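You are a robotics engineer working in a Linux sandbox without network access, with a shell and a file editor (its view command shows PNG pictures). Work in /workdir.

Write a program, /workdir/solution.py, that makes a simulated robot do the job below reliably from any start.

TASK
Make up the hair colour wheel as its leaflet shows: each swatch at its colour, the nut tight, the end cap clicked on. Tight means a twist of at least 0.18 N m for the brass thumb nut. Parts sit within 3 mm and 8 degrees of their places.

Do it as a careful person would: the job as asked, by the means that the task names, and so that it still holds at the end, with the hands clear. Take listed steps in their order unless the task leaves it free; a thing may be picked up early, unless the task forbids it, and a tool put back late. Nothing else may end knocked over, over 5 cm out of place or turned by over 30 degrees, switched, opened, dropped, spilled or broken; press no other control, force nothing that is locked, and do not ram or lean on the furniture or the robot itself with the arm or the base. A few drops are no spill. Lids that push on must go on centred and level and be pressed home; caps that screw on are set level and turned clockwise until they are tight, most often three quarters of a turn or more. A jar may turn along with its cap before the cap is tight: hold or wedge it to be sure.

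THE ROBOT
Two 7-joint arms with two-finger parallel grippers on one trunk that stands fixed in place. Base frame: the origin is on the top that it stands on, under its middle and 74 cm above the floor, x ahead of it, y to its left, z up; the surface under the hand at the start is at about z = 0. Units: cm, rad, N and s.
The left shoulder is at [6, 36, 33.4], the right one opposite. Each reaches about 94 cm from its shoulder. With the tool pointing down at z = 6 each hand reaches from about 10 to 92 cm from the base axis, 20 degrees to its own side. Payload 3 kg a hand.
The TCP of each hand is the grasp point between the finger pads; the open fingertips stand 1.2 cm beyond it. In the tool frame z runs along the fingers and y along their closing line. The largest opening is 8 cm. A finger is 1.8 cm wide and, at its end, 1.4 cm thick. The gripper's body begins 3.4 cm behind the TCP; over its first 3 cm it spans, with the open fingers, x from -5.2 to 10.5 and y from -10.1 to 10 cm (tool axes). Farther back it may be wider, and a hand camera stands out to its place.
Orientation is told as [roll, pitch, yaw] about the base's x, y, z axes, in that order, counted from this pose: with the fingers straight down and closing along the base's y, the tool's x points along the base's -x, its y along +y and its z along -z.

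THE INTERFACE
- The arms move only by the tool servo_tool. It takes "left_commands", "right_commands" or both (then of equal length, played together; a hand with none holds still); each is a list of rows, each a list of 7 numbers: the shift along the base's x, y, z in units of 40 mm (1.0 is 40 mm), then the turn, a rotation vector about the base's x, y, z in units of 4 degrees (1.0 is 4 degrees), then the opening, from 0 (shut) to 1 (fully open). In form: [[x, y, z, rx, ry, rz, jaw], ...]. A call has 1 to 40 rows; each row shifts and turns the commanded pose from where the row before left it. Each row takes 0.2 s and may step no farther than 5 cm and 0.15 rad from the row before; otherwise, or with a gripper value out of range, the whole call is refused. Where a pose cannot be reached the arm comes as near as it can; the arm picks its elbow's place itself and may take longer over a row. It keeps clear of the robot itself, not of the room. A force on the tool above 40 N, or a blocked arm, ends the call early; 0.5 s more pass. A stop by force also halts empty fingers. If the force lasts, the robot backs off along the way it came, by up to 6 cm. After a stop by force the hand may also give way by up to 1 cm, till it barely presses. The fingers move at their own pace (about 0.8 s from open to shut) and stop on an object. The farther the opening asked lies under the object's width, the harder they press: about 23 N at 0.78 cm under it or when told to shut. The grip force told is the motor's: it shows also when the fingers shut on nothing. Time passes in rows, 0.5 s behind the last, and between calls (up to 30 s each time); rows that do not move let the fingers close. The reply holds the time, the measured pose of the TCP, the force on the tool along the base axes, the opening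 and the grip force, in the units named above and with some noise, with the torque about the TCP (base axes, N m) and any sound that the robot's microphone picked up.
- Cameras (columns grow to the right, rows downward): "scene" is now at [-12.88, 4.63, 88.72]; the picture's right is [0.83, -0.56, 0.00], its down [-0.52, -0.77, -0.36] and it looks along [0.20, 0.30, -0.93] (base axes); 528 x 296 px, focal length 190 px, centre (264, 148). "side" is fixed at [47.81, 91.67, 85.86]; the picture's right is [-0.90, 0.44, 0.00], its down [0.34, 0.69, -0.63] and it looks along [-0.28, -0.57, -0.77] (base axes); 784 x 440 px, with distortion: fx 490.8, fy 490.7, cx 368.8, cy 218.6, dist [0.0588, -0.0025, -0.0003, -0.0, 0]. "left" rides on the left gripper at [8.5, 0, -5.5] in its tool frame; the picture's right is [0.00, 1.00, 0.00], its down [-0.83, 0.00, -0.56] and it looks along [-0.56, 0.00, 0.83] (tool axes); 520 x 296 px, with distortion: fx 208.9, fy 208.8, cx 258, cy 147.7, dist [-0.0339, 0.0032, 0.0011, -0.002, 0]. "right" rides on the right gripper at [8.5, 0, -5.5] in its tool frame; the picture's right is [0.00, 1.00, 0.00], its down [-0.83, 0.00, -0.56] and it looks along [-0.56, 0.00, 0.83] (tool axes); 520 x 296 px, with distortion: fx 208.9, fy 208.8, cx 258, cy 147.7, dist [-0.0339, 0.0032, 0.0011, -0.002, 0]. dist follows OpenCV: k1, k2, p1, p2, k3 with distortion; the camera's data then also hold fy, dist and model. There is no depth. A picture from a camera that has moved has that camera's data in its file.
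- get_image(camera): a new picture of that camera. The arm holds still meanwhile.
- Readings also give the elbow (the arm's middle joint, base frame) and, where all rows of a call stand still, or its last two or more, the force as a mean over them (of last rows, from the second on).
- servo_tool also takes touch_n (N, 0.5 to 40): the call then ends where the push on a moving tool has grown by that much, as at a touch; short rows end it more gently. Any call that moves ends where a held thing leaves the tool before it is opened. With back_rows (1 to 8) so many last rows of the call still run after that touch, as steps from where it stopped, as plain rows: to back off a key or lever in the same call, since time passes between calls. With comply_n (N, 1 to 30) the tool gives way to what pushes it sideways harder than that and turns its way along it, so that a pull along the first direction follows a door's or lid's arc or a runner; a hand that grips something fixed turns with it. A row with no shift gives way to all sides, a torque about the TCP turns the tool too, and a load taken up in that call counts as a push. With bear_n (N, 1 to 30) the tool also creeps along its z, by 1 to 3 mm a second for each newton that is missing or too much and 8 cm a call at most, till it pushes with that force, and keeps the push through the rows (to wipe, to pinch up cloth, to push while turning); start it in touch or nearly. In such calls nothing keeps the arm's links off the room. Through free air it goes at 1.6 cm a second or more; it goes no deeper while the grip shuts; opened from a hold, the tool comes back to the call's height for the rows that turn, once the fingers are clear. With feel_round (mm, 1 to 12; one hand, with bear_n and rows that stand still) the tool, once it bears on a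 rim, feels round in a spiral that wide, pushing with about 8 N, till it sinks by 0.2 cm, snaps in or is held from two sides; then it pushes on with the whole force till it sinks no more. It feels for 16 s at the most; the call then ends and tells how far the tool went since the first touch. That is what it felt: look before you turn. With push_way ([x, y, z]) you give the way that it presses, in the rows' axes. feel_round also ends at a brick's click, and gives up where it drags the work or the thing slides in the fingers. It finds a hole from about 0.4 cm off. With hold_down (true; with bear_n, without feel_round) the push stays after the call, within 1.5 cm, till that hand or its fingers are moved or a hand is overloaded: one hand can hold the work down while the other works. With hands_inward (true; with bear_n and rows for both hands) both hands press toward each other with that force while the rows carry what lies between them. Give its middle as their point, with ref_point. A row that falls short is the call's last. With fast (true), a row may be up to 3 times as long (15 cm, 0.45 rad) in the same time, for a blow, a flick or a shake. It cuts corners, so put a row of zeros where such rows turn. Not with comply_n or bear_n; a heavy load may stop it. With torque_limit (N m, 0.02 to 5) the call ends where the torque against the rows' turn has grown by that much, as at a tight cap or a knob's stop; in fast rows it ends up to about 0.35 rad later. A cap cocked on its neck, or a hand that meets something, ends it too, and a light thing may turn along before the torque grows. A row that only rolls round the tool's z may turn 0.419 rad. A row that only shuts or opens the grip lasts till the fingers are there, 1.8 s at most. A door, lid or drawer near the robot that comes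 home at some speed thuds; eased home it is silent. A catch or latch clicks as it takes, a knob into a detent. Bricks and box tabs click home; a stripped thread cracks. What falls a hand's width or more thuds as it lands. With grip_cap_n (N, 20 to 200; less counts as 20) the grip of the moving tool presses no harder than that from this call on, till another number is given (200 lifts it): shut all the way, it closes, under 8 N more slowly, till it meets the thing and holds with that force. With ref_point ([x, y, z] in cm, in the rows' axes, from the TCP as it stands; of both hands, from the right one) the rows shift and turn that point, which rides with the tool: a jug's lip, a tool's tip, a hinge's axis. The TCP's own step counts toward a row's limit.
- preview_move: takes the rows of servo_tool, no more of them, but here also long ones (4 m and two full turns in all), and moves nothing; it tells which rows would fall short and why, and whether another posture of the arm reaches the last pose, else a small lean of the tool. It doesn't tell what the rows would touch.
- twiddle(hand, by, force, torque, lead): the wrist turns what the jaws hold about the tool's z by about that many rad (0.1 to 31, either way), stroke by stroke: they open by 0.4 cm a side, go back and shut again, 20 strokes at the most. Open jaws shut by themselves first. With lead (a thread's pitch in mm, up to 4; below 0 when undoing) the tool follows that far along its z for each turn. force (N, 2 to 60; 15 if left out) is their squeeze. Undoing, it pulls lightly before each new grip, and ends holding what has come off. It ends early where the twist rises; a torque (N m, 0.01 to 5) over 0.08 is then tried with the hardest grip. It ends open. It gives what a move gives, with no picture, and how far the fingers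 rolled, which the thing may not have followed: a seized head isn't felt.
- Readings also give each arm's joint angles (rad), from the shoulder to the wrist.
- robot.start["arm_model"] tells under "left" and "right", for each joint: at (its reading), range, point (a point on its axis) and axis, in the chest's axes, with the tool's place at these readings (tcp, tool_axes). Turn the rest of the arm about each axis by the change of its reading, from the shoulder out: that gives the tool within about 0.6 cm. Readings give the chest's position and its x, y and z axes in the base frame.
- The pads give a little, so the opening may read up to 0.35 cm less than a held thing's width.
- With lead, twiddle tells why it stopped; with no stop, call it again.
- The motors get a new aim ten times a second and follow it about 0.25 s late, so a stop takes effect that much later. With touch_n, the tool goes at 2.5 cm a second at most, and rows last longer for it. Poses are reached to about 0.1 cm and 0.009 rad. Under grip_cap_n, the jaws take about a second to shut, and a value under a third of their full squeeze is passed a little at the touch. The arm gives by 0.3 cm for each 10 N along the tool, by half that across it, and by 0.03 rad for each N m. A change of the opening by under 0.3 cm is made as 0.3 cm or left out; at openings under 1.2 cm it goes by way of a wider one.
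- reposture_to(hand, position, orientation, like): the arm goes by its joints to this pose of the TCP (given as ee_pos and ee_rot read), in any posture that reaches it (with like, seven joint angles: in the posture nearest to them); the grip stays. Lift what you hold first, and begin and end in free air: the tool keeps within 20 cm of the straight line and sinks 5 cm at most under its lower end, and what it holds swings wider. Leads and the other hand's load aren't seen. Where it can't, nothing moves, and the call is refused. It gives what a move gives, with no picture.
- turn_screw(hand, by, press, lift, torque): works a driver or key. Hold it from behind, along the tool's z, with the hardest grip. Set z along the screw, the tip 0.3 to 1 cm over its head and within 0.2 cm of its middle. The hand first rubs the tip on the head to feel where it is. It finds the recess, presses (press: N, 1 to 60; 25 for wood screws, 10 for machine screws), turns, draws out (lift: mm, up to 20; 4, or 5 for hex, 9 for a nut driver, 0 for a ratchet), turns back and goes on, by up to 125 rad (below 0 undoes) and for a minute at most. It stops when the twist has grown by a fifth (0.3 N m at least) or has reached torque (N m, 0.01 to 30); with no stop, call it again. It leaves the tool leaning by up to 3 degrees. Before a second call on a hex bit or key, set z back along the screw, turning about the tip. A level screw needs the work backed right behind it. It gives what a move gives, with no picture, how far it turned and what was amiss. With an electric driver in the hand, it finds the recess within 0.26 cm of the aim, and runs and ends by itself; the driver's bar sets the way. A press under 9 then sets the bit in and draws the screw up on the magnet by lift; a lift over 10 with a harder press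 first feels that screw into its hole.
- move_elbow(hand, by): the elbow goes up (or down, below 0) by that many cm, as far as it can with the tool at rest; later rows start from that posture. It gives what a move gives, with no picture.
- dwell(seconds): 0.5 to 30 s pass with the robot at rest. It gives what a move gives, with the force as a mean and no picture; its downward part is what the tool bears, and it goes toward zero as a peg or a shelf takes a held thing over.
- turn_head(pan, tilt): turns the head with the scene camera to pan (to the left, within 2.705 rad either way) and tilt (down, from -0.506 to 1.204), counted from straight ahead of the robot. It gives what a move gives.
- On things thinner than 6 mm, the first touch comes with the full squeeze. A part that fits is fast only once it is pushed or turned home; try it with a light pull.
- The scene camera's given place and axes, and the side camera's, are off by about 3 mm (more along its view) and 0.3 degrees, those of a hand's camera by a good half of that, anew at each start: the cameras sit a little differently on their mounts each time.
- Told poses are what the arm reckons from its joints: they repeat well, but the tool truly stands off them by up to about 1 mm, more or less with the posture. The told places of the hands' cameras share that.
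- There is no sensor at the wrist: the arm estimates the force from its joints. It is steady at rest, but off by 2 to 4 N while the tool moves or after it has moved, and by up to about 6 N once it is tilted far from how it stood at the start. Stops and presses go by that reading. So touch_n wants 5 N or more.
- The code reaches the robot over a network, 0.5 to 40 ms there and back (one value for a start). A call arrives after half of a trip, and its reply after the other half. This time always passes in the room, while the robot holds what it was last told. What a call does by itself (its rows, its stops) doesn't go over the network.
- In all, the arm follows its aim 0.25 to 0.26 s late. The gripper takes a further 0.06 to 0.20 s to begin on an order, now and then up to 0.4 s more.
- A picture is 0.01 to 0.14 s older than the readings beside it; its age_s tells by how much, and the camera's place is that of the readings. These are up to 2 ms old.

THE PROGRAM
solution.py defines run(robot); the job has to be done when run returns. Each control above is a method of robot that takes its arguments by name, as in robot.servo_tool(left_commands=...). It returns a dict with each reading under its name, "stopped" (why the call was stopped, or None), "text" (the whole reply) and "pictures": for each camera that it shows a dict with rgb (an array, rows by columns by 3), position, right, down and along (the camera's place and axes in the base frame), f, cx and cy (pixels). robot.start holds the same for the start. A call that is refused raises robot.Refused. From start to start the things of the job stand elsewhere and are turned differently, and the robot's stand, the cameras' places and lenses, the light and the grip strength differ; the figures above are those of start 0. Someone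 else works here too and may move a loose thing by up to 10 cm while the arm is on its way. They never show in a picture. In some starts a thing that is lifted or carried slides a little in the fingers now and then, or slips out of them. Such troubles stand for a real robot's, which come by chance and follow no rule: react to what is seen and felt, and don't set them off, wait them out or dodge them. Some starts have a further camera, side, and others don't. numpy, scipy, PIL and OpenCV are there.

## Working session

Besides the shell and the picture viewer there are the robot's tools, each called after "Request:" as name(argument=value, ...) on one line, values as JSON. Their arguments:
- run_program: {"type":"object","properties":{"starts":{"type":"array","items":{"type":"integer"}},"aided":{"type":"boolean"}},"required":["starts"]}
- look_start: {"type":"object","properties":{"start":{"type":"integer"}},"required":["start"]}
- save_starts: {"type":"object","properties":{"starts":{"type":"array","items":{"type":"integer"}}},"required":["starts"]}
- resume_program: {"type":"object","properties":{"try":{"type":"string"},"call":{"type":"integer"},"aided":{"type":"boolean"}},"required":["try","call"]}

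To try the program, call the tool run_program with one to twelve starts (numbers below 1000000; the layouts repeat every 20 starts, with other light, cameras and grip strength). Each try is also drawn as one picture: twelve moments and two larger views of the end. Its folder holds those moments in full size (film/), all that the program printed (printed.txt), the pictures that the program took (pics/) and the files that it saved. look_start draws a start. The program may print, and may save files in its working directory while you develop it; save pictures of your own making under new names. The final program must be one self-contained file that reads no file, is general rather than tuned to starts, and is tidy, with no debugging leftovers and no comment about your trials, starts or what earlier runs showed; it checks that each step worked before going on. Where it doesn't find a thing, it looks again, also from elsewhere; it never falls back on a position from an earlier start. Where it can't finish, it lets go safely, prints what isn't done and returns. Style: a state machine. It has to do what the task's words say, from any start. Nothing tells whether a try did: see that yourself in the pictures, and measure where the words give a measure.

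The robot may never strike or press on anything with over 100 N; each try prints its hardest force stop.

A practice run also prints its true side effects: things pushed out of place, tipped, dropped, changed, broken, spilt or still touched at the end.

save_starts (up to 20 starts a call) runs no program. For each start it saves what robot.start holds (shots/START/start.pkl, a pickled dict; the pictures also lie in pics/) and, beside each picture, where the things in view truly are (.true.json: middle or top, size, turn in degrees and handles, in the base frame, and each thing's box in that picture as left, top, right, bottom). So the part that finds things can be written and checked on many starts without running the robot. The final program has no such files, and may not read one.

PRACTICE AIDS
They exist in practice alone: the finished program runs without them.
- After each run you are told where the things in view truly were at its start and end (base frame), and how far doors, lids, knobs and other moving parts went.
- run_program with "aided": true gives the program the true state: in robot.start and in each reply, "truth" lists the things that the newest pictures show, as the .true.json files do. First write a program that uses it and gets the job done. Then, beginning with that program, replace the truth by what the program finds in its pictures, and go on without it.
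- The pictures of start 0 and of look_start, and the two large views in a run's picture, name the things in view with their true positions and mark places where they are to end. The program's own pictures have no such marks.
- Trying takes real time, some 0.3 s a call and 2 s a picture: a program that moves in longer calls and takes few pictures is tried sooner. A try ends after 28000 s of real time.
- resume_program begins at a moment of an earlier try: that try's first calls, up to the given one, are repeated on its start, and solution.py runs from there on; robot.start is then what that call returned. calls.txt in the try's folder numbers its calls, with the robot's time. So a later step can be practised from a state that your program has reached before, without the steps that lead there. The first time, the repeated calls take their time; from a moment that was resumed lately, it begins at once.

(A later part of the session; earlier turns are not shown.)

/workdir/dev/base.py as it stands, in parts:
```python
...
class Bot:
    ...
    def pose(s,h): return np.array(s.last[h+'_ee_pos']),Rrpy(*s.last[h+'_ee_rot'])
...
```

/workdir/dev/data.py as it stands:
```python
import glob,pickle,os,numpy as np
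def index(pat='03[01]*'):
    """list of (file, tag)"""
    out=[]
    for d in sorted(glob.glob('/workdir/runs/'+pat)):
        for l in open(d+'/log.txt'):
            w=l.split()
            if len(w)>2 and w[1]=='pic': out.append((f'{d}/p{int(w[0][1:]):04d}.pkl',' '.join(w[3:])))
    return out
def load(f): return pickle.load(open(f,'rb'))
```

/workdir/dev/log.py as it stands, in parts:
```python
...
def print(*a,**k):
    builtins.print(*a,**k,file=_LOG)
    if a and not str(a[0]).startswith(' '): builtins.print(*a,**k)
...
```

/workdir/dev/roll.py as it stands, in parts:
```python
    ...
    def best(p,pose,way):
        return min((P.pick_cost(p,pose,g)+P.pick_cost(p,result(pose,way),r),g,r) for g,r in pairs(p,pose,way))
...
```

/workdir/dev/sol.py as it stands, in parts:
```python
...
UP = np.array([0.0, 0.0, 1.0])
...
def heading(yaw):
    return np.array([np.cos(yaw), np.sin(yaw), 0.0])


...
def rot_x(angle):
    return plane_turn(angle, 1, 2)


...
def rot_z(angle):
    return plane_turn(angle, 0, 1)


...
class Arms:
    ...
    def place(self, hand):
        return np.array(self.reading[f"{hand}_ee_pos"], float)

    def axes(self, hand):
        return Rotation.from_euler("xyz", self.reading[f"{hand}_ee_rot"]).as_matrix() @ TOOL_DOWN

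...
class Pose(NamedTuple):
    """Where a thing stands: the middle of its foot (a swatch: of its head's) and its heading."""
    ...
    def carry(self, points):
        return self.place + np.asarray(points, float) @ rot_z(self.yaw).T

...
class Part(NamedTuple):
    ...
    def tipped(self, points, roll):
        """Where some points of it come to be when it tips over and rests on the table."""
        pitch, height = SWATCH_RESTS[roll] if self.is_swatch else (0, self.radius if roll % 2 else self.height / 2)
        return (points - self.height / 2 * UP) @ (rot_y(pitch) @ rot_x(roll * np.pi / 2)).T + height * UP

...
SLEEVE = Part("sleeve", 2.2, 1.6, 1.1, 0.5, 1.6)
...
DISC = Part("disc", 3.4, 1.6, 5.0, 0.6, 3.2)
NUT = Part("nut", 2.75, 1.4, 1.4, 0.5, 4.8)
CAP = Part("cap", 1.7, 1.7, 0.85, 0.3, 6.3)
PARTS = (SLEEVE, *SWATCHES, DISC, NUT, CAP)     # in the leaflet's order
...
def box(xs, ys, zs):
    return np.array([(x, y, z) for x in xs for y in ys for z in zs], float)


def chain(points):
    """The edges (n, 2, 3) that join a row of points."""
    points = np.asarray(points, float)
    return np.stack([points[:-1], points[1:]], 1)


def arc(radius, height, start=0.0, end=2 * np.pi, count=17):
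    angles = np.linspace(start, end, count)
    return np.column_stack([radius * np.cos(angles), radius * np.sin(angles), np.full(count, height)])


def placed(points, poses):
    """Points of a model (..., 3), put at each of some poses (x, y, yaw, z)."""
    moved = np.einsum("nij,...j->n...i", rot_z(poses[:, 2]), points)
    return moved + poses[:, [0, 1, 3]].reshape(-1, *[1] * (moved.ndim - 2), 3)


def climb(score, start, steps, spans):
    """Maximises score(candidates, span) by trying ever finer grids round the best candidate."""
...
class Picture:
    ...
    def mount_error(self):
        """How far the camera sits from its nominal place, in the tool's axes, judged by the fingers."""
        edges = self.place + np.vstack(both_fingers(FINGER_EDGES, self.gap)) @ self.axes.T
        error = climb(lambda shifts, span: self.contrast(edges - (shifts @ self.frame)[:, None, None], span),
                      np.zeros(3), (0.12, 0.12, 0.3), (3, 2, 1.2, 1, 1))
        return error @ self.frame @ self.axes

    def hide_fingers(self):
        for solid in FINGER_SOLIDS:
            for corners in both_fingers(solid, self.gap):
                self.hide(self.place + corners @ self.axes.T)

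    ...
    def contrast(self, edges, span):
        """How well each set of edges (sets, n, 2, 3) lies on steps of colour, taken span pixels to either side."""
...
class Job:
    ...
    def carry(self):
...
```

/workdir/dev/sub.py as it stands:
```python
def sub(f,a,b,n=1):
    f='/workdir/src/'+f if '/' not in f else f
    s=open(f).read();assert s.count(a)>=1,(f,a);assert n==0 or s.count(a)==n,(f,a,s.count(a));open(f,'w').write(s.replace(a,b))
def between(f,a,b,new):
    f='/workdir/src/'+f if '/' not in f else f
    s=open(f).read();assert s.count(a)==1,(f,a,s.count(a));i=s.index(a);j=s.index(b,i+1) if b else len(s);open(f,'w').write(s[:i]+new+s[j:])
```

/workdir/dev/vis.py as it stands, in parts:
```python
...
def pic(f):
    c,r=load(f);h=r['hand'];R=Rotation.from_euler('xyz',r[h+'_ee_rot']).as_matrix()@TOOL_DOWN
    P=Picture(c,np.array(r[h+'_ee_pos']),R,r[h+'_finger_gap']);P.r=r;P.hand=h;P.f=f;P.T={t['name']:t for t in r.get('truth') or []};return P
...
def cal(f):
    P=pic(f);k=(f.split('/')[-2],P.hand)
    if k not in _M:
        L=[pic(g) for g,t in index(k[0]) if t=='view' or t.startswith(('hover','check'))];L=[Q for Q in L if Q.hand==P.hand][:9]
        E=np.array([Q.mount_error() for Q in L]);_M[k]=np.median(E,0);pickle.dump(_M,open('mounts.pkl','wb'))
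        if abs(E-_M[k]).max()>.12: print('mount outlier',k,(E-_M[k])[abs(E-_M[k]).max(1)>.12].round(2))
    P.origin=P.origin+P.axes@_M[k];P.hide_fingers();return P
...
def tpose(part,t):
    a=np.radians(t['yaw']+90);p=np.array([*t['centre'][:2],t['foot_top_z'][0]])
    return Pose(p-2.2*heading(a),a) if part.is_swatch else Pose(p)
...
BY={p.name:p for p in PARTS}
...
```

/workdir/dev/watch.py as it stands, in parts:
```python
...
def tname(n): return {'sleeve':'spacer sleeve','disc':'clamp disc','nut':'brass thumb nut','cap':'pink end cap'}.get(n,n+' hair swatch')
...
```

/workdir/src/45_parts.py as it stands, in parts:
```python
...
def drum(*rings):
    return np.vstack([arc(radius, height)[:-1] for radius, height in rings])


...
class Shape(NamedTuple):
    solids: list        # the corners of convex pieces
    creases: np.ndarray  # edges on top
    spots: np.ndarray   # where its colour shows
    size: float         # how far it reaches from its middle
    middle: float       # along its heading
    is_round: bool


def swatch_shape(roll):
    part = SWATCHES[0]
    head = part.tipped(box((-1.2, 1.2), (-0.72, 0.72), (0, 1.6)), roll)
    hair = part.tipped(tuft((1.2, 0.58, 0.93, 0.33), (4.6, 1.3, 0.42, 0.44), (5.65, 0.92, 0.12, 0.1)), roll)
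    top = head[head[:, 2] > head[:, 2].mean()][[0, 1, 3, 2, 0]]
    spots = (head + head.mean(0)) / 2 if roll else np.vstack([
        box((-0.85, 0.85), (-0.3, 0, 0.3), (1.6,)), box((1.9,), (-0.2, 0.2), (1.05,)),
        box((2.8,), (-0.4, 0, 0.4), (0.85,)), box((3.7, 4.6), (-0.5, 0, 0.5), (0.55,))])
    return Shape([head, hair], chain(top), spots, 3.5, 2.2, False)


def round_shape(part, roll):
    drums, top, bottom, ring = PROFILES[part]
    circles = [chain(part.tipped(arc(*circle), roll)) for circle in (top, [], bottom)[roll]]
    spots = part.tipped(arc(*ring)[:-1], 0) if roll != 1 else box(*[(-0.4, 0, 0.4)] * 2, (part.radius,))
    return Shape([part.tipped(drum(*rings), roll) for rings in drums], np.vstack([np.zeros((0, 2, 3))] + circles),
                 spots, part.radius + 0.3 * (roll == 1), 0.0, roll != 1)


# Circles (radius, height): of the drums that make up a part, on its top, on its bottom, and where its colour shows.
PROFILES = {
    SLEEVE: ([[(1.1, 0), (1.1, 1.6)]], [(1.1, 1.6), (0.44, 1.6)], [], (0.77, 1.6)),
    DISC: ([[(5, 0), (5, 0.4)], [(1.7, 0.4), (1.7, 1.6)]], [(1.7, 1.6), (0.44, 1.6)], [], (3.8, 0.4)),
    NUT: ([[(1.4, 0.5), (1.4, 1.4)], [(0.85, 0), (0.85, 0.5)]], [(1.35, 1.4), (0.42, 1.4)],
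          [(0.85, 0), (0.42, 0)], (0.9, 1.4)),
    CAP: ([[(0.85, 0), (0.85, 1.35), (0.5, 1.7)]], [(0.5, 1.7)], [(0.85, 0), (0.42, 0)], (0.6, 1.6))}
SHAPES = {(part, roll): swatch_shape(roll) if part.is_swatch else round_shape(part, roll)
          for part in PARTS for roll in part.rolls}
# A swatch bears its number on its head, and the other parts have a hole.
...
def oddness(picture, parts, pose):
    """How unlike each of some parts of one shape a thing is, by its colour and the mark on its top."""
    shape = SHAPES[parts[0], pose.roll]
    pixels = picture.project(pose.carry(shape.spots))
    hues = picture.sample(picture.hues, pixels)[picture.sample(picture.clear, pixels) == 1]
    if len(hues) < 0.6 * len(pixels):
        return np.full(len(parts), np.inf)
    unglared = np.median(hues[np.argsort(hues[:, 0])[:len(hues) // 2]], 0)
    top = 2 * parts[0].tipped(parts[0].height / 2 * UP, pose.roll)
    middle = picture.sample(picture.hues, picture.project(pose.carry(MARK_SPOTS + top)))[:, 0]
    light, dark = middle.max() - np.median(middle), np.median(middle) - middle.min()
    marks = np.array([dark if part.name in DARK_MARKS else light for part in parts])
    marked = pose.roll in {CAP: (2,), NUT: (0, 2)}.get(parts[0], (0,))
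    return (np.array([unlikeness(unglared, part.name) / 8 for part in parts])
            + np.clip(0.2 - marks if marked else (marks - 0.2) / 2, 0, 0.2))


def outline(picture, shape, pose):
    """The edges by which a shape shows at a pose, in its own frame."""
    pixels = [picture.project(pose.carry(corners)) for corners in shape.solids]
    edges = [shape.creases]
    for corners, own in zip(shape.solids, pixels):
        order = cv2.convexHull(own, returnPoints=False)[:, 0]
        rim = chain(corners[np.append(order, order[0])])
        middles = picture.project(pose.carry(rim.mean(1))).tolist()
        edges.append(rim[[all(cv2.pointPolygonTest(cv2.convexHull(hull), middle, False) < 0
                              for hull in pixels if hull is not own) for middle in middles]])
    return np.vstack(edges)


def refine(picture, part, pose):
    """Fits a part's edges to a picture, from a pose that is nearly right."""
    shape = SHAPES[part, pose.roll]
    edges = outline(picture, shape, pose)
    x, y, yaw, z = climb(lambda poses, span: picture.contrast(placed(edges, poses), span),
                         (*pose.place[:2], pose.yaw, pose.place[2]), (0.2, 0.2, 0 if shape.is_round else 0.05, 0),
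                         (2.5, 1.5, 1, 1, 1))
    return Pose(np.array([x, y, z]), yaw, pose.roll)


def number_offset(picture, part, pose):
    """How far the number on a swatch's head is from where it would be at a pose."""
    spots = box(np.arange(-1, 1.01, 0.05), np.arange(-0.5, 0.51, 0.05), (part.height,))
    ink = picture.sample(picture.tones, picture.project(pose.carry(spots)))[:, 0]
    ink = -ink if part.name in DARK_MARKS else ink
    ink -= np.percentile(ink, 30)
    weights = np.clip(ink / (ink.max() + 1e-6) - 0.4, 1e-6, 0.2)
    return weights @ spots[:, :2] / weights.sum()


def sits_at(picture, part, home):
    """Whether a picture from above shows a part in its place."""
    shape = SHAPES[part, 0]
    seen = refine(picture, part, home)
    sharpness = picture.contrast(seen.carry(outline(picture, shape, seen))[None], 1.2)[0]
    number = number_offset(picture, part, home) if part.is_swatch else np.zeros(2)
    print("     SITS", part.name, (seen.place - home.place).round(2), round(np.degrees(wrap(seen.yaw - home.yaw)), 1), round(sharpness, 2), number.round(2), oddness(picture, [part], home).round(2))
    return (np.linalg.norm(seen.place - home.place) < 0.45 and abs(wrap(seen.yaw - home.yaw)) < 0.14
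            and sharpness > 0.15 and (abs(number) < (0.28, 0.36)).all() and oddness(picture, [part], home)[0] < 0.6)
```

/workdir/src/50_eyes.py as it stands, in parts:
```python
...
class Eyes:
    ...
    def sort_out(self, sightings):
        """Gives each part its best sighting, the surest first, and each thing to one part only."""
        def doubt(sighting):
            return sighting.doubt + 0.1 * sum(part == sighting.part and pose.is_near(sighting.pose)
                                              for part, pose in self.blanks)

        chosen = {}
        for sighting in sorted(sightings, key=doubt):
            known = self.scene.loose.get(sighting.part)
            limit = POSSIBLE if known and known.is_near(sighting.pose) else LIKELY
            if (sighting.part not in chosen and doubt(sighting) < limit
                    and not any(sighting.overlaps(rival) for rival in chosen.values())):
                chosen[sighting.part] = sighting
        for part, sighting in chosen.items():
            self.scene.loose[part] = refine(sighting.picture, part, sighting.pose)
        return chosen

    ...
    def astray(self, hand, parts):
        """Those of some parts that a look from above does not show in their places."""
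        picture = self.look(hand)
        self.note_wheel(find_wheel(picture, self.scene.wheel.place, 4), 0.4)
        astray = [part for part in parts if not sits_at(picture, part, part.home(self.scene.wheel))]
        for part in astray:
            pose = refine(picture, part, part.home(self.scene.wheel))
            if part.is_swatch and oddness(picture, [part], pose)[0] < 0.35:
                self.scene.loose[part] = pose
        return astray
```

View /workdir/a.png

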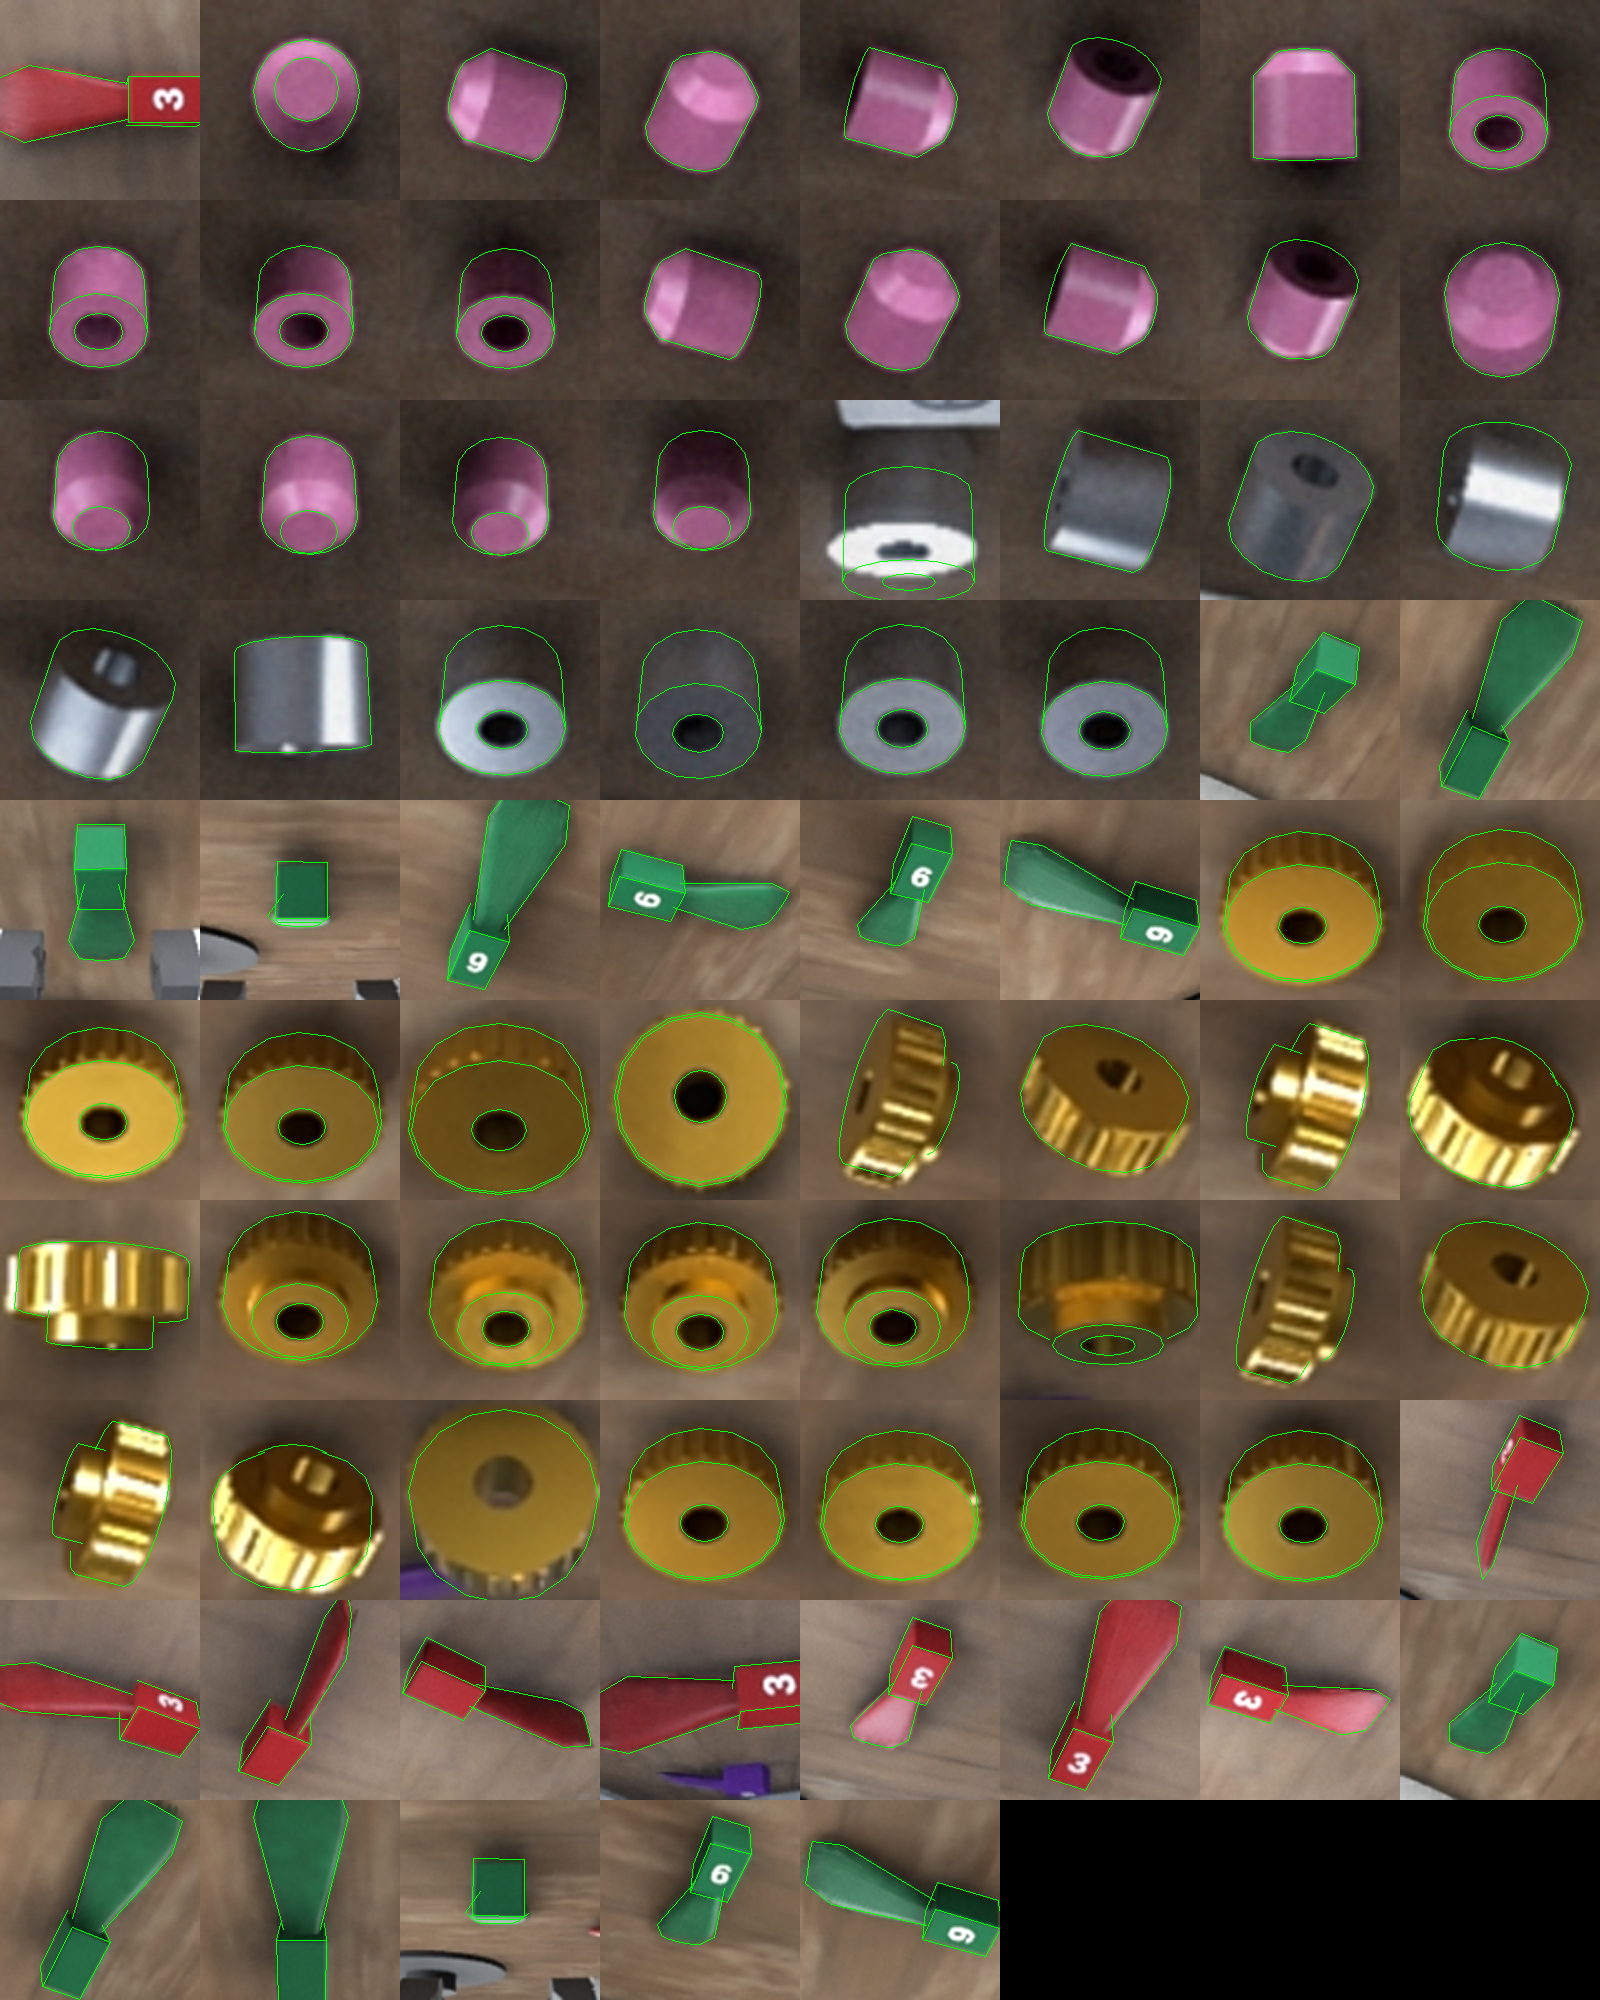

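```bash
cd /workdir/dev; python - <<'E'
from sub import *
f='45_parts.py'
between(f,'def refine(','def number_offset','''def refine(pictures, part, pose, rough=False):
    """Fits a part's edges to some pictures, from a pose that is nearly or only roughly right."""
    shape = SHAPES[part, pose.roll]
    edges = [outline(picture, shape, pose) for picture in pictures]
    steps = np.array([0.2, 0.2, 0 if shape.is_round else 0.05, 0.2 * (rough and pose.on_wheel)])
    x, y, yaw, z = climb(
        lambda poses, span: sum(picture.contrast(placed(own, poses), span) for picture, own in zip(pictures, edges)),
        (*pose.place[:2], pose.yaw, pose.place[2]), *((2 * steps, (5, 2.5, 1.5)) if rough else (steps, (2.5, 1.5, 1, 1, 1))))
    return Pose(np.array([x, y, z]), yaw, pose.roll)


def sharpness(picture, part, pose):
    """How clearly a picture shows a part's edges at a pose, from 0 to 1."""
    return picture.contrast(pose.carry(outline(picture, SHAPES[part, pose.roll], pose))[None], 1.2)[0]


def fitness(pictures, part, pose):
    """How well some pictures show a part at a pose, by its edges, colour and mark."""
    return np.mean([sharpness(picture, part, pose) - 0.4 * min(oddness(picture, [part], pose)[0], 1)
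                    for picture in pictures])


def make_out(pictures, part, near):
    """Tries every way in which a part may lie near a pose; returns the one that fits best."""
    middle = SHAPES[part, 0].middle
    guesses = [Pose(near.carry([middle, 0, 0]) - middle * heading(yaw), yaw, roll) for roll in part.rolls
               for yaw in near.yaw + np.radians([0] if SHAPES[part, roll].is_round else [0, 180] if part.is_swatch
                                                else np.arange(0, 360, 30))]
    poses = [refine(pictures, part, refine(pictures, part, guess, rough=True)) for guess in guesses]
    return sorted(poses, key=lambda pose: -fitness(pictures, part, pose))


''')
sub(f,'''    shape = SHAPES[part, 0]
    seen = refine(picture, part, home)
    sharpness = picture.contrast(seen.carry(outline(picture, shape, seen))[None], 1.2)[0]
''','''    seen = refine([picture], part, home)
''')
sub(f,"round(sharpness, 2)","round(sharpness(picture, part, seen), 2)")
sub(f,"and sharpness > 0.15","and sharpness(picture, part, seen) > 0.15")
sub(f,"np.clip(0.2 - marks if marked else (marks - 0.2) / 2, 0, 0.2))","marked * np.maximum(0.2 - marks, 0))")
f='50_eyes.py'
sub(f,"refine(sighting.picture, part, sighting.pose)","refine([sighting.picture], part, sighting.pose)")
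sub(f,"refine(picture, part, part.home","refine([picture], part, part.home")
E
./mk.sh < watch.py; cat > lie2.py <<'E'
from vis import *
import sys,time,itertools
def calib(f):
    try: return cal(f)
    except Exception: P=pic(f);P.origin=P.origin+P.axes@P.mount_error();P.hide_fingers();return P
G=[];rng=np.random.default_rng(0)
for f,t in index(sys.argv[1]):
    w=t.split()
    if w[0]!='lie': G.append([]);continue
    P=calib(f)
    if abs(P.origin[2]-11.5)<1.2 and tname(w[1]) in P.T: G[-1].append((P,w))
for g in G:
    g=[x for x in g if x[1]==g[0][1]]
    if len(g)<3: continue
    w=g[0][1];p=BY[w[1]];T=g[0][0].T[tname(p.name)];yaw=float(w[3])
    for k in range(2):
        Ps=[g[i][0] for i in (rng.permutation(min(4,len(g)))[:3] if k==0 else [0,1])];t0=time.time()
        y=yaw+rng.normal(0,.1)+np.pi*rng.integers(2) if p.is_swatch else rng.uniform(0,7)
        near=Pose(np.array([*T['centre'][:2],0])+[*rng.normal(0,.25,2),0]-2.2*p.is_swatch*heading(y),y)
        R=make_out(Ps,p,near);out=[];seen=[]
        for q in R:
            ok=q.roll==int(w[2]) and (SHAPES[p,q.roll].is_round or abs(np.cos(q.yaw-yaw))>.95 and(p==SLEEVE or np.cos(q.yaw-yaw)>0))
            if (ok,q.roll) in seen: continue
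            seen.append((ok,q.roll));out.append(f"{'*' if ok else ' '}r{q.roll} {fitness(Ps,p,q):.2f}({np.mean([sharpness(P,p,q) for P in Ps]):.2f})")
        print(Ps[0].f.split('/')[-2][:3],Ps[0].f[-7:-4],p.name,w[2],len(Ps),' | '.join(out[:3]),f'{time.time()-t0:.1f}s')
E
python lie2.py '03[5-8]_start1*' 2>&1 | tail -70
```

```text
035 049 red 1 3  r3 0.11(0.20) |  r1 0.07(0.20) |  r2 0.04(0.20) 0.5s
035 045 red 1 2  r3 0.11(0.20) |  r2 0.01(0.19) |  r1 -0.02(0.19) 0.3s
035 102 cap 1 3 *r1 0.65(0.70) |  r1 0.58(0.62) |  r0 0.44(0.53) 0.9s
035 097 cap 1 2 *r1 0.65(0.71) |  r1 0.60(0.66) |  r0 0.43(0.51) 0.6s
035 140 cap 2 3 *r2 0.63(0.68) |  r1 0.56(0.65) |  r0 0.52(0.57) 1.0s
035 129 cap 2 2  r1 0.63(0.68) | *r2 0.62(0.67) |  r0 0.52(0.57) 0.6s
035 171 cap 1 3 *r1 0.64(0.70) |  r1 0.61(0.67) |  r0 0.45(0.53) 1.0s
035 160 cap 1 2 *r1 0.66(0.72) |  r1 0.61(0.67) |  r0 0.43(0.52) 0.6s
035 191 cap 0 3  r1 0.57(0.64) | *r0 0.54(0.63) |  r2 0.34(0.44) 0.9s
035 191 cap 0 2  r1 0.62(0.67) | *r0 0.58(0.65) |  r2 0.47(0.49) 0.6s
035 219 sleeve 1 3 *r1 0.45(0.50) |  r1 0.39(0.41) |  r0 0.37(0.40) 0.8s
035 219 sleeve 1 2 *r1 0.50(0.53) |  r1 0.38(0.40) |  r0 0.36(0.39) 0.5s
035 254 sleeve 0 3 *r0 0.54(0.58) |  r1 0.32(0.40) 0.8s
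035 246 sleeve 0 2 *r0 0.53(0.57) |  r1 0.34(0.42) 0.5s
036 028 green 2 3 *r2 0.66(0.71) |  r0 0.58(0.64) |  r1 0.43(0.48) 0.5s
036 024 green 2 2 *r2 0.65(0.70) |  r0 0.59(0.62) |  r1 0.43(0.49) 0.4s
036 073 green 0 3 *r0 0.66(0.71) |  r2 0.54(0.62) |  r1 0.47(0.55) 0.5s
036 071 green 0 2 *r0 0.69(0.73) |  r2 0.54(0.64) |  r1 0.49(0.59) 0.3s
036 088 nut 0 3 *r0 0.63(0.68) |  r1 0.45(0.49) |  r2 0.37(0.42) 1.0s
036 082 nut 0 2 *r0 0.64(0.68) |  r1 0.49(0.54) |  r2 0.41(0.45) 0.7s
036 129 nut 1 3 *r1 0.57(0.68) |  r1 0.49(0.60) |  r0 0.39(0.48) 1.0s
036 123 nut 1 2 *r1 0.63(0.68) |  r1 0.54(0.59) |  r2 0.42(0.47) 0.7s
036 149 nut 2 3 *r2 0.63(0.66) |  r0 0.47(0.51) |  r1 0.40(0.48) 1.0s
036 149 nut 2 2 *r2 0.60(0.66) |  r0 0.51(0.57) |  r1 0.46(0.54) 0.7s
036 176 nut 1 3 *r1 0.58(0.68) |  r1 0.49(0.60) |  r2 0.38(0.47) 1.0s
036 174 nut 1 2 *r1 0.62(0.67) |  r1 0.51(0.58) |  r2 0.43(0.48) 0.7s
036 200 nut 0 3 *r0 0.64(0.66) |  r1 0.42(0.48) |  r2 0.40(0.43) 1.0s
036 200 nut 0 2 *r0 0.62(0.66) |  r1 0.49(0.53) |  r2 0.44(0.48) 0.7s
037 023 red 1 3 *r1 0.65(0.70) |  r3 0.53(0.58) |  r2 0.43(0.48) 0.5s
037 023 red 1 2 *r1 0.65(0.70) |  r3 0.54(0.59) |  r2 0.50(0.56) 0.4s
037 049 red 0 3 *r0 0.64(0.68) |  r2 0.54(0.58) |  r3 0.50(0.54) 0.5s
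037 049 red 0 2 *r0 0.62(0.67) |  r2 0.58(0.63) |  r3 0.52(0.56) 0.4s
038 026 green 2 3 *r2 0.66(0.72) |  r0 0.57(0.64) |  r1 0.44(0.50) 0.5s
038 020 green 2 2 *r2 0.64(0.70) |  r0 0.59(0.62) |  r3 0.44(0.50) 0.3s
038 072 green 0 3 *r0 0.64(0.72) |  r2 0.54(0.61) |  r3 0.47(0.56) 0.5s
038 070 green 0 2 *r0 0.64(0.72) |  r2 0.56(0.64) |  r1 0.50(0.60) 0.4s
```

```bash
cd /workdir/dev; python - <<'E'
from sub import *
f='45_parts.py'
sub(f,"    creases: np.ndarray  # edges on top\n","    faces: list         # (edges, normal) of faces whose edges show\n")
sub(f,"Shape([head, hair], chain(top), spots","Shape([head, hair], [(chain(top), UP)], spots")
between(f,"def round_shape(","SHAPES = {","""def round_shape(part, roll):
    drums, circles, ring = PROFILES[part]
    up = rot_x(roll * np.pi / 2) @ UP
    faces = [(chain(part.tipped(arc(radius, height), roll)), up if height else -up) for radius, height in circles]
    spots = arc(*ring)[:-1] if roll != 1 else box(*[(-0.4, 0, 0.4)] * 2, (part.radius,))
    return Shape([part.tipped(drum(*rings), roll) for rings in drums], faces, spots,
                 part.radius + 0.3 * (roll == 1), 0.0, roll != 1)


# Circles (radius, height): of the drums that make up a part, on its two faces, and where its colour shows.
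PROFILES = {
    SLEEVE: ([[(1.1, 0), (1.1, 1.6)]], [(1.1, 1.6), (0.44, 1.6), (1.1, 0), (0.44, 0)], (0.77, 1.6)),
    DISC: ([[(5, 0), (5, 0.4)], [(1.7, 0.4), (1.7, 1.6)]], [(1.7, 1.6), (0.44, 1.6)], (3.8, 0.4)),
    NUT: ([[(1.4, 0.5), (1.4, 1.4)], [(0.85, 0), (0.85, 0.5)]],
          [(1.35, 1.4), (0.42, 1.4), (0.85, 0), (0.42, 0)], (0.9, 1.4)),
    CAP: ([[(0.85, 0), (0.85, 1.35), (0.5, 1.7)]], [(0.85, 0), (0.42, 0)], (0.6, 1.6))}
""")
sub(f,"    edges = [shape.creases]\n","""    sight = (picture.origin - pose.place) @ rot_z(pose.yaw)
    edges = [rim for rim, normal in shape.faces if normal @ sight > 0.25 * np.linalg.norm(sight)]
""")
E
./mk.sh < watch.py; python lie2.py '03[5-8]_start1*' 2>&1 | grep "cap\|nut\|sleeve"; cat hv.py; cat pt.py
```

```text
035 102 cap 1 3 *r1 0.63(0.68) |  r1 0.55(0.60) |  r0 0.54(0.62) 1.4s
035 097 cap 1 2 *r1 0.65(0.71) |  r0 0.56(0.60) |  r1 0.55(0.62) 0.9s
035 140 cap 2 3 *r2 0.63(0.68) |  r1 0.56(0.65) |  r0 0.51(0.55) 1.3s
035 129 cap 2 2  r1 0.63(0.68) | *r2 0.62(0.67) |  r0 0.53(0.57) 0.9s
035 171 cap 1 3 *r1 0.62(0.69) |  r1 0.55(0.61) |  r0 0.55(0.63) 1.3s
035 160 cap 1 2 *r1 0.66(0.72) |  r1 0.56(0.62) |  r0 0.55(0.60) 0.9s
035 191 cap 0 3 *r0 0.61(0.69) |  r1 0.52(0.59) |  r2 0.34(0.44) 1.2s
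035 191 cap 0 2 *r0 0.67(0.71) |  r1 0.56(0.63) |  r2 0.47(0.49) 0.9s
035 219 sleeve 1 3 *r1 0.44(0.49) |  r0 0.37(0.40) |  r1 0.36(0.39) 1.5s
035 219 sleeve 1 2 *r1 0.49(0.51) |  r0 0.36(0.39) |  r1 0.32(0.34) 1.0s
035 254 sleeve 0 3 *r0 0.54(0.58) |  r1 0.28(0.37) 1.7s
035 246 sleeve 0 2 *r0 0.53(0.57) |  r1 0.28(0.36) 1.2s
036 088 nut 0 3 *r0 0.63(0.68) |  r1 0.41(0.45) |  r2 0.37(0.42) 1.9s
036 082 nut 0 2 *r0 0.64(0.68) |  r1 0.44(0.48) |  r2 0.41(0.45) 1.3s
036 129 nut 1 3 *r1 0.52(0.64) |  r1 0.43(0.57) |  r0 0.39(0.48) 2.0s
036 123 nut 1 2 *r1 0.61(0.66) |  r1 0.45(0.51) |  r2 0.42(0.47) 1.3s
036 149 nut 2 3 *r2 0.63(0.66) |  r0 0.47(0.51) |  r1 0.37(0.44) 1.9s
036 149 nut 2 2 *r2 0.60(0.66) |  r0 0.51(0.57) |  r1 0.41(0.45) 1.3s
036 176 nut 1 3 *r1 0.54(0.64) |  r1 0.44(0.54) |  r2 0.38(0.47) 2.0s
036 174 nut 1 2 *r1 0.59(0.64) |  r1 0.46(0.52) |  r2 0.43(0.48) 1.3s
036 200 nut 0 3 *r0 0.64(0.66) |  r1 0.41(0.44) |  r2 0.40(0.43) 2.0s
036 200 nut 0 2 *r0 0.62(0.66) |  r1 0.44(0.47) |  r2 0.44(0.48) 1.3s
from vis import *
import sys
I=index();R=[]
for f,t in I:
    w=t.split()
    if w[0]!='hover': continue
    P=cal(f);p=BY[w[1]];T=P.T.get(tname(w[1]))
    if not T or T['tilt']>3 or T['foot_top_z'][0]>.2: continue
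    t=tpose(p,T)
    if np.linalg.norm(P.origin-t.place)>19: continue
    S=[s for s in Chart.of_table(P,t.place,8).sightings(PARTS) if s.part==p]
    if not S: print('none',f,p.name);continue
    s=min(S,key=lambda s:s.doubt);r=refine(P,SHAPES[p],s.pose)
    e=(r.place-t.place)@rot_z(np.arctan2(-P.axes[1,0],-P.axes[0,0]));da=np.degrees(wrap(r.yaw-t.yaw))*p.is_swatch
    R.append((p.name,s.doubt,e[0],e[1],da,f.split('/')[-2]+P.hand))
    if s.doubt>.5 or abs(e).max()>.2 or abs(da)>3: print(f[14:],p.name,round(s.doubt,2),e.round(2),round(da,1),(s.pose.place-t.place).round(2))
for p in PARTS:
    A=np.array([r[1:5] for r in R if r[0]==p.name]);print(p.name,len(A),np.median(A,0).round(2),(1.48*np.median(abs(A-np.median(A,0)),0)).round(2),abs(A).max(0).round(2))
from vis import *
import time,sys
R=[]
for d in sorted({f.split('/')[-2] for f,t in index()}):
    I=index(d);L=[cal(f) for f,t in I if t=='view'][:5];t0=time.time()
    W=twheel([P for P in L if 'colour wheel base' in P.T][0]);T={}
    for P in L: T|=P.T
    S=[s for P in L for s in Chart.of_table(P,P.origin*[0,1,0]+[27,0,0],(35,30)).sightings(PARTS)]
    out=[]
    for p in PARTS:
        t=tpose(p,T[tname(p.name)]);mid=lambda q:q.carry([SHAPES[p].middle,0,0])
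        M=[s for s in S if s.part==p and abs(s.pose.place[1]-W.place[1])<57]
        good=[s for s in M if np.linalg.norm(mid(s.pose)-mid(t))<1.5];bad=[s for s in M if np.linalg.norm(mid(s.pose)-mid(t))>=3]
        g=min(good,key=lambda s:s.doubt,default=None);b=min(bad,key=lambda s:s.doubt,default=None)
        R.append((p.name,g.doubt if g else 9,b.doubt if b else 9,np.linalg.norm(g.pose.place-t.place) if g else 9,abs(wrap(g.pose.yaw-t.yaw)) if g else 9))
        if g is None or g.doubt>.5 or b and b.doubt<g.doubt+.05 or R[-1][3]>.7: print(d,p.name,np.round(R[-1][1:],2),t.place,b and b.pose.place,g and g.picture.f[-9:])
print(time.time()-t0)
for p in PARTS:
    A=np.array([r[1:] for r in R if r[0]==p.name]);print(p.name,'good',np.percentile(A[:,0],[0,50,100]).round(2),'bad',A[:,1].min().round(2),'err',np.percentile(A[:,2],[50,100]).round(2),np.percentile(A[:,3],[50,100]).round(2))
```

```bash
cd /workdir/dev; cat > hv3.py <<'E'
from vis import *
R=[];rng=np.random.default_rng(0)
for f,t in index('03[012]*'):
    w=t.split()
    if w[0]!='hover': continue
    P=cal(f);p=BY[w[1]];T=P.T.get(tname(w[1]))
    if not T or T['tilt']>3 or T['foot_top_z'][0]>.2: continue
    t=tpose(p,T)
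    if np.linalg.norm(P.origin-t.place)>19: continue
    g=Pose(t.place+[*rng.normal(0,.25,2),0],t.yaw+rng.normal(0,.05));r=refine([P],p,g);r2=refine([P],p,refine([P],p,g,True))
    fl=Pose(t.carry([4.4*p.is_swatch,0,0]),t.yaw+np.pi) if p.is_swatch else Pose(t.place+1.2*heading(rng.uniform(0,7)))
    aw=Pose(t.place+(2.5+p.radius)*heading(t.yaw+1.57),t.yaw)
    F=[fitness([P],p,q) for q in(r,r2,refine([P],p,fl),refine([P],p,aw))];e=[np.linalg.norm((q.place-t.place)[:2]) for q in(r,r2)]
    R.append((p.name,*F,*e))
    if F[0]<.25 or max(e)>.3: print(f[14:],p.name,np.round(F,2),np.round(e,2))
for p in PARTS:
    A=np.array([r[1:] for r in R if r[0]==p.name]);print(p.name,len(A),'true',np.percentile(A[:,0],[0,50]).round(2),'rough',np.percentile(A[:,1],[0,50]).round(2),'flip margin',(A[:,0]-A[:,2]).min().round(2),'away',np.percentile(A[:,3],[50,100]).round(2),'err',A[:,4:].max(0).round(2))
E
python hv3.py
```

```text
030_start4/p0126.pkl brown [ 0.41  0.33  0.2  -0.03] [0.13 0.63]
030_start4/p0170.pkl orange [0.1  0.1  0.21 0.01] [0.44 0.44]
030_start6/p0154.pkl orange [0.27 0.26 0.02 0.02] [0.07 0.32]
030_start6/p0160.pkl orange [ 0.28  0.28  0.03 -0.09] [0.47 0.64]
032_start103/p0081.pkl brown [0.37 0.37 0.18 0.01] [0.54 0.54]
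032_start105/p0023.pkl sleeve [-0.19 -0.19 -0.22 -0.4 ] [0.61 0.56]
sleeve 23 true [-0.19  0.54] rough [-0.19  0.54] flip margin 0.03 away [-0.12  0.16] err [0.61 0.56]
black 20 true [0.48 0.56] rough [0.48 0.56] flip margin 0.2 away [-0.15 -0.03] err [0.12 0.12]
brown 18 true [0.37 0.41] rough [0.33 0.41] flip margin 0.15 away [-0.03  0.09] err [0.54 0.63]
red 16 true [0.62 0.68] rough [0.62 0.68] flip margin 0.23 away [-0.23 -0.06] err [0.21 0.21]
orange 23 true [0.1  0.61] rough [0.1  0.61] flip margin -0.11 away [-0.12  0.02] err [0.47 0.64]
gold 18 true [0.56 0.6 ] rough [0.56 0.6 ] flip margin 0.23 away [-0.16  0.01] err [0.21 0.21]
white 15 true [0.53 0.59] rough [0.53 0.59] flip margin 0.24 away [-0.2  -0.14] err [0.14 0.14]
grey 16 true [0.47 0.53] rough [0.47 0.53] flip margin 0.15 away [-0.15  0.07] err [0.18 0.18]
blue 18 true [0.63 0.67] rough [0.63 0.67] flip margin 0.21 away [-0.28 -0.24] err [0.16 0.17]
green 12 true [0.63 0.68] rough [0.63 0.68] flip margin 0.3 away [-0.29 -0.24] err [0.13 0.13]
purple 15 true [0.65 0.71] rough [0.65 0.71] flip margin 0.25 away [-0.29 -0.24] err [0.2 0.2]
disc 14 true [0.47 0.49] rough [0.47 0.49] flip margin 0.1 away [-0.01  0.02] err [0.2 0.2]
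nut 18 true [0.59 0.65] rough [0.59 0.65] flip margin 0.01 away [-0.07 -0.04] err [0.16 0.16]
cap 13 true [0.42 0.66] rough [0.58 0.67] flip margin 0.09 away [-0.15 -0.05] err [0.19 0.15]
```

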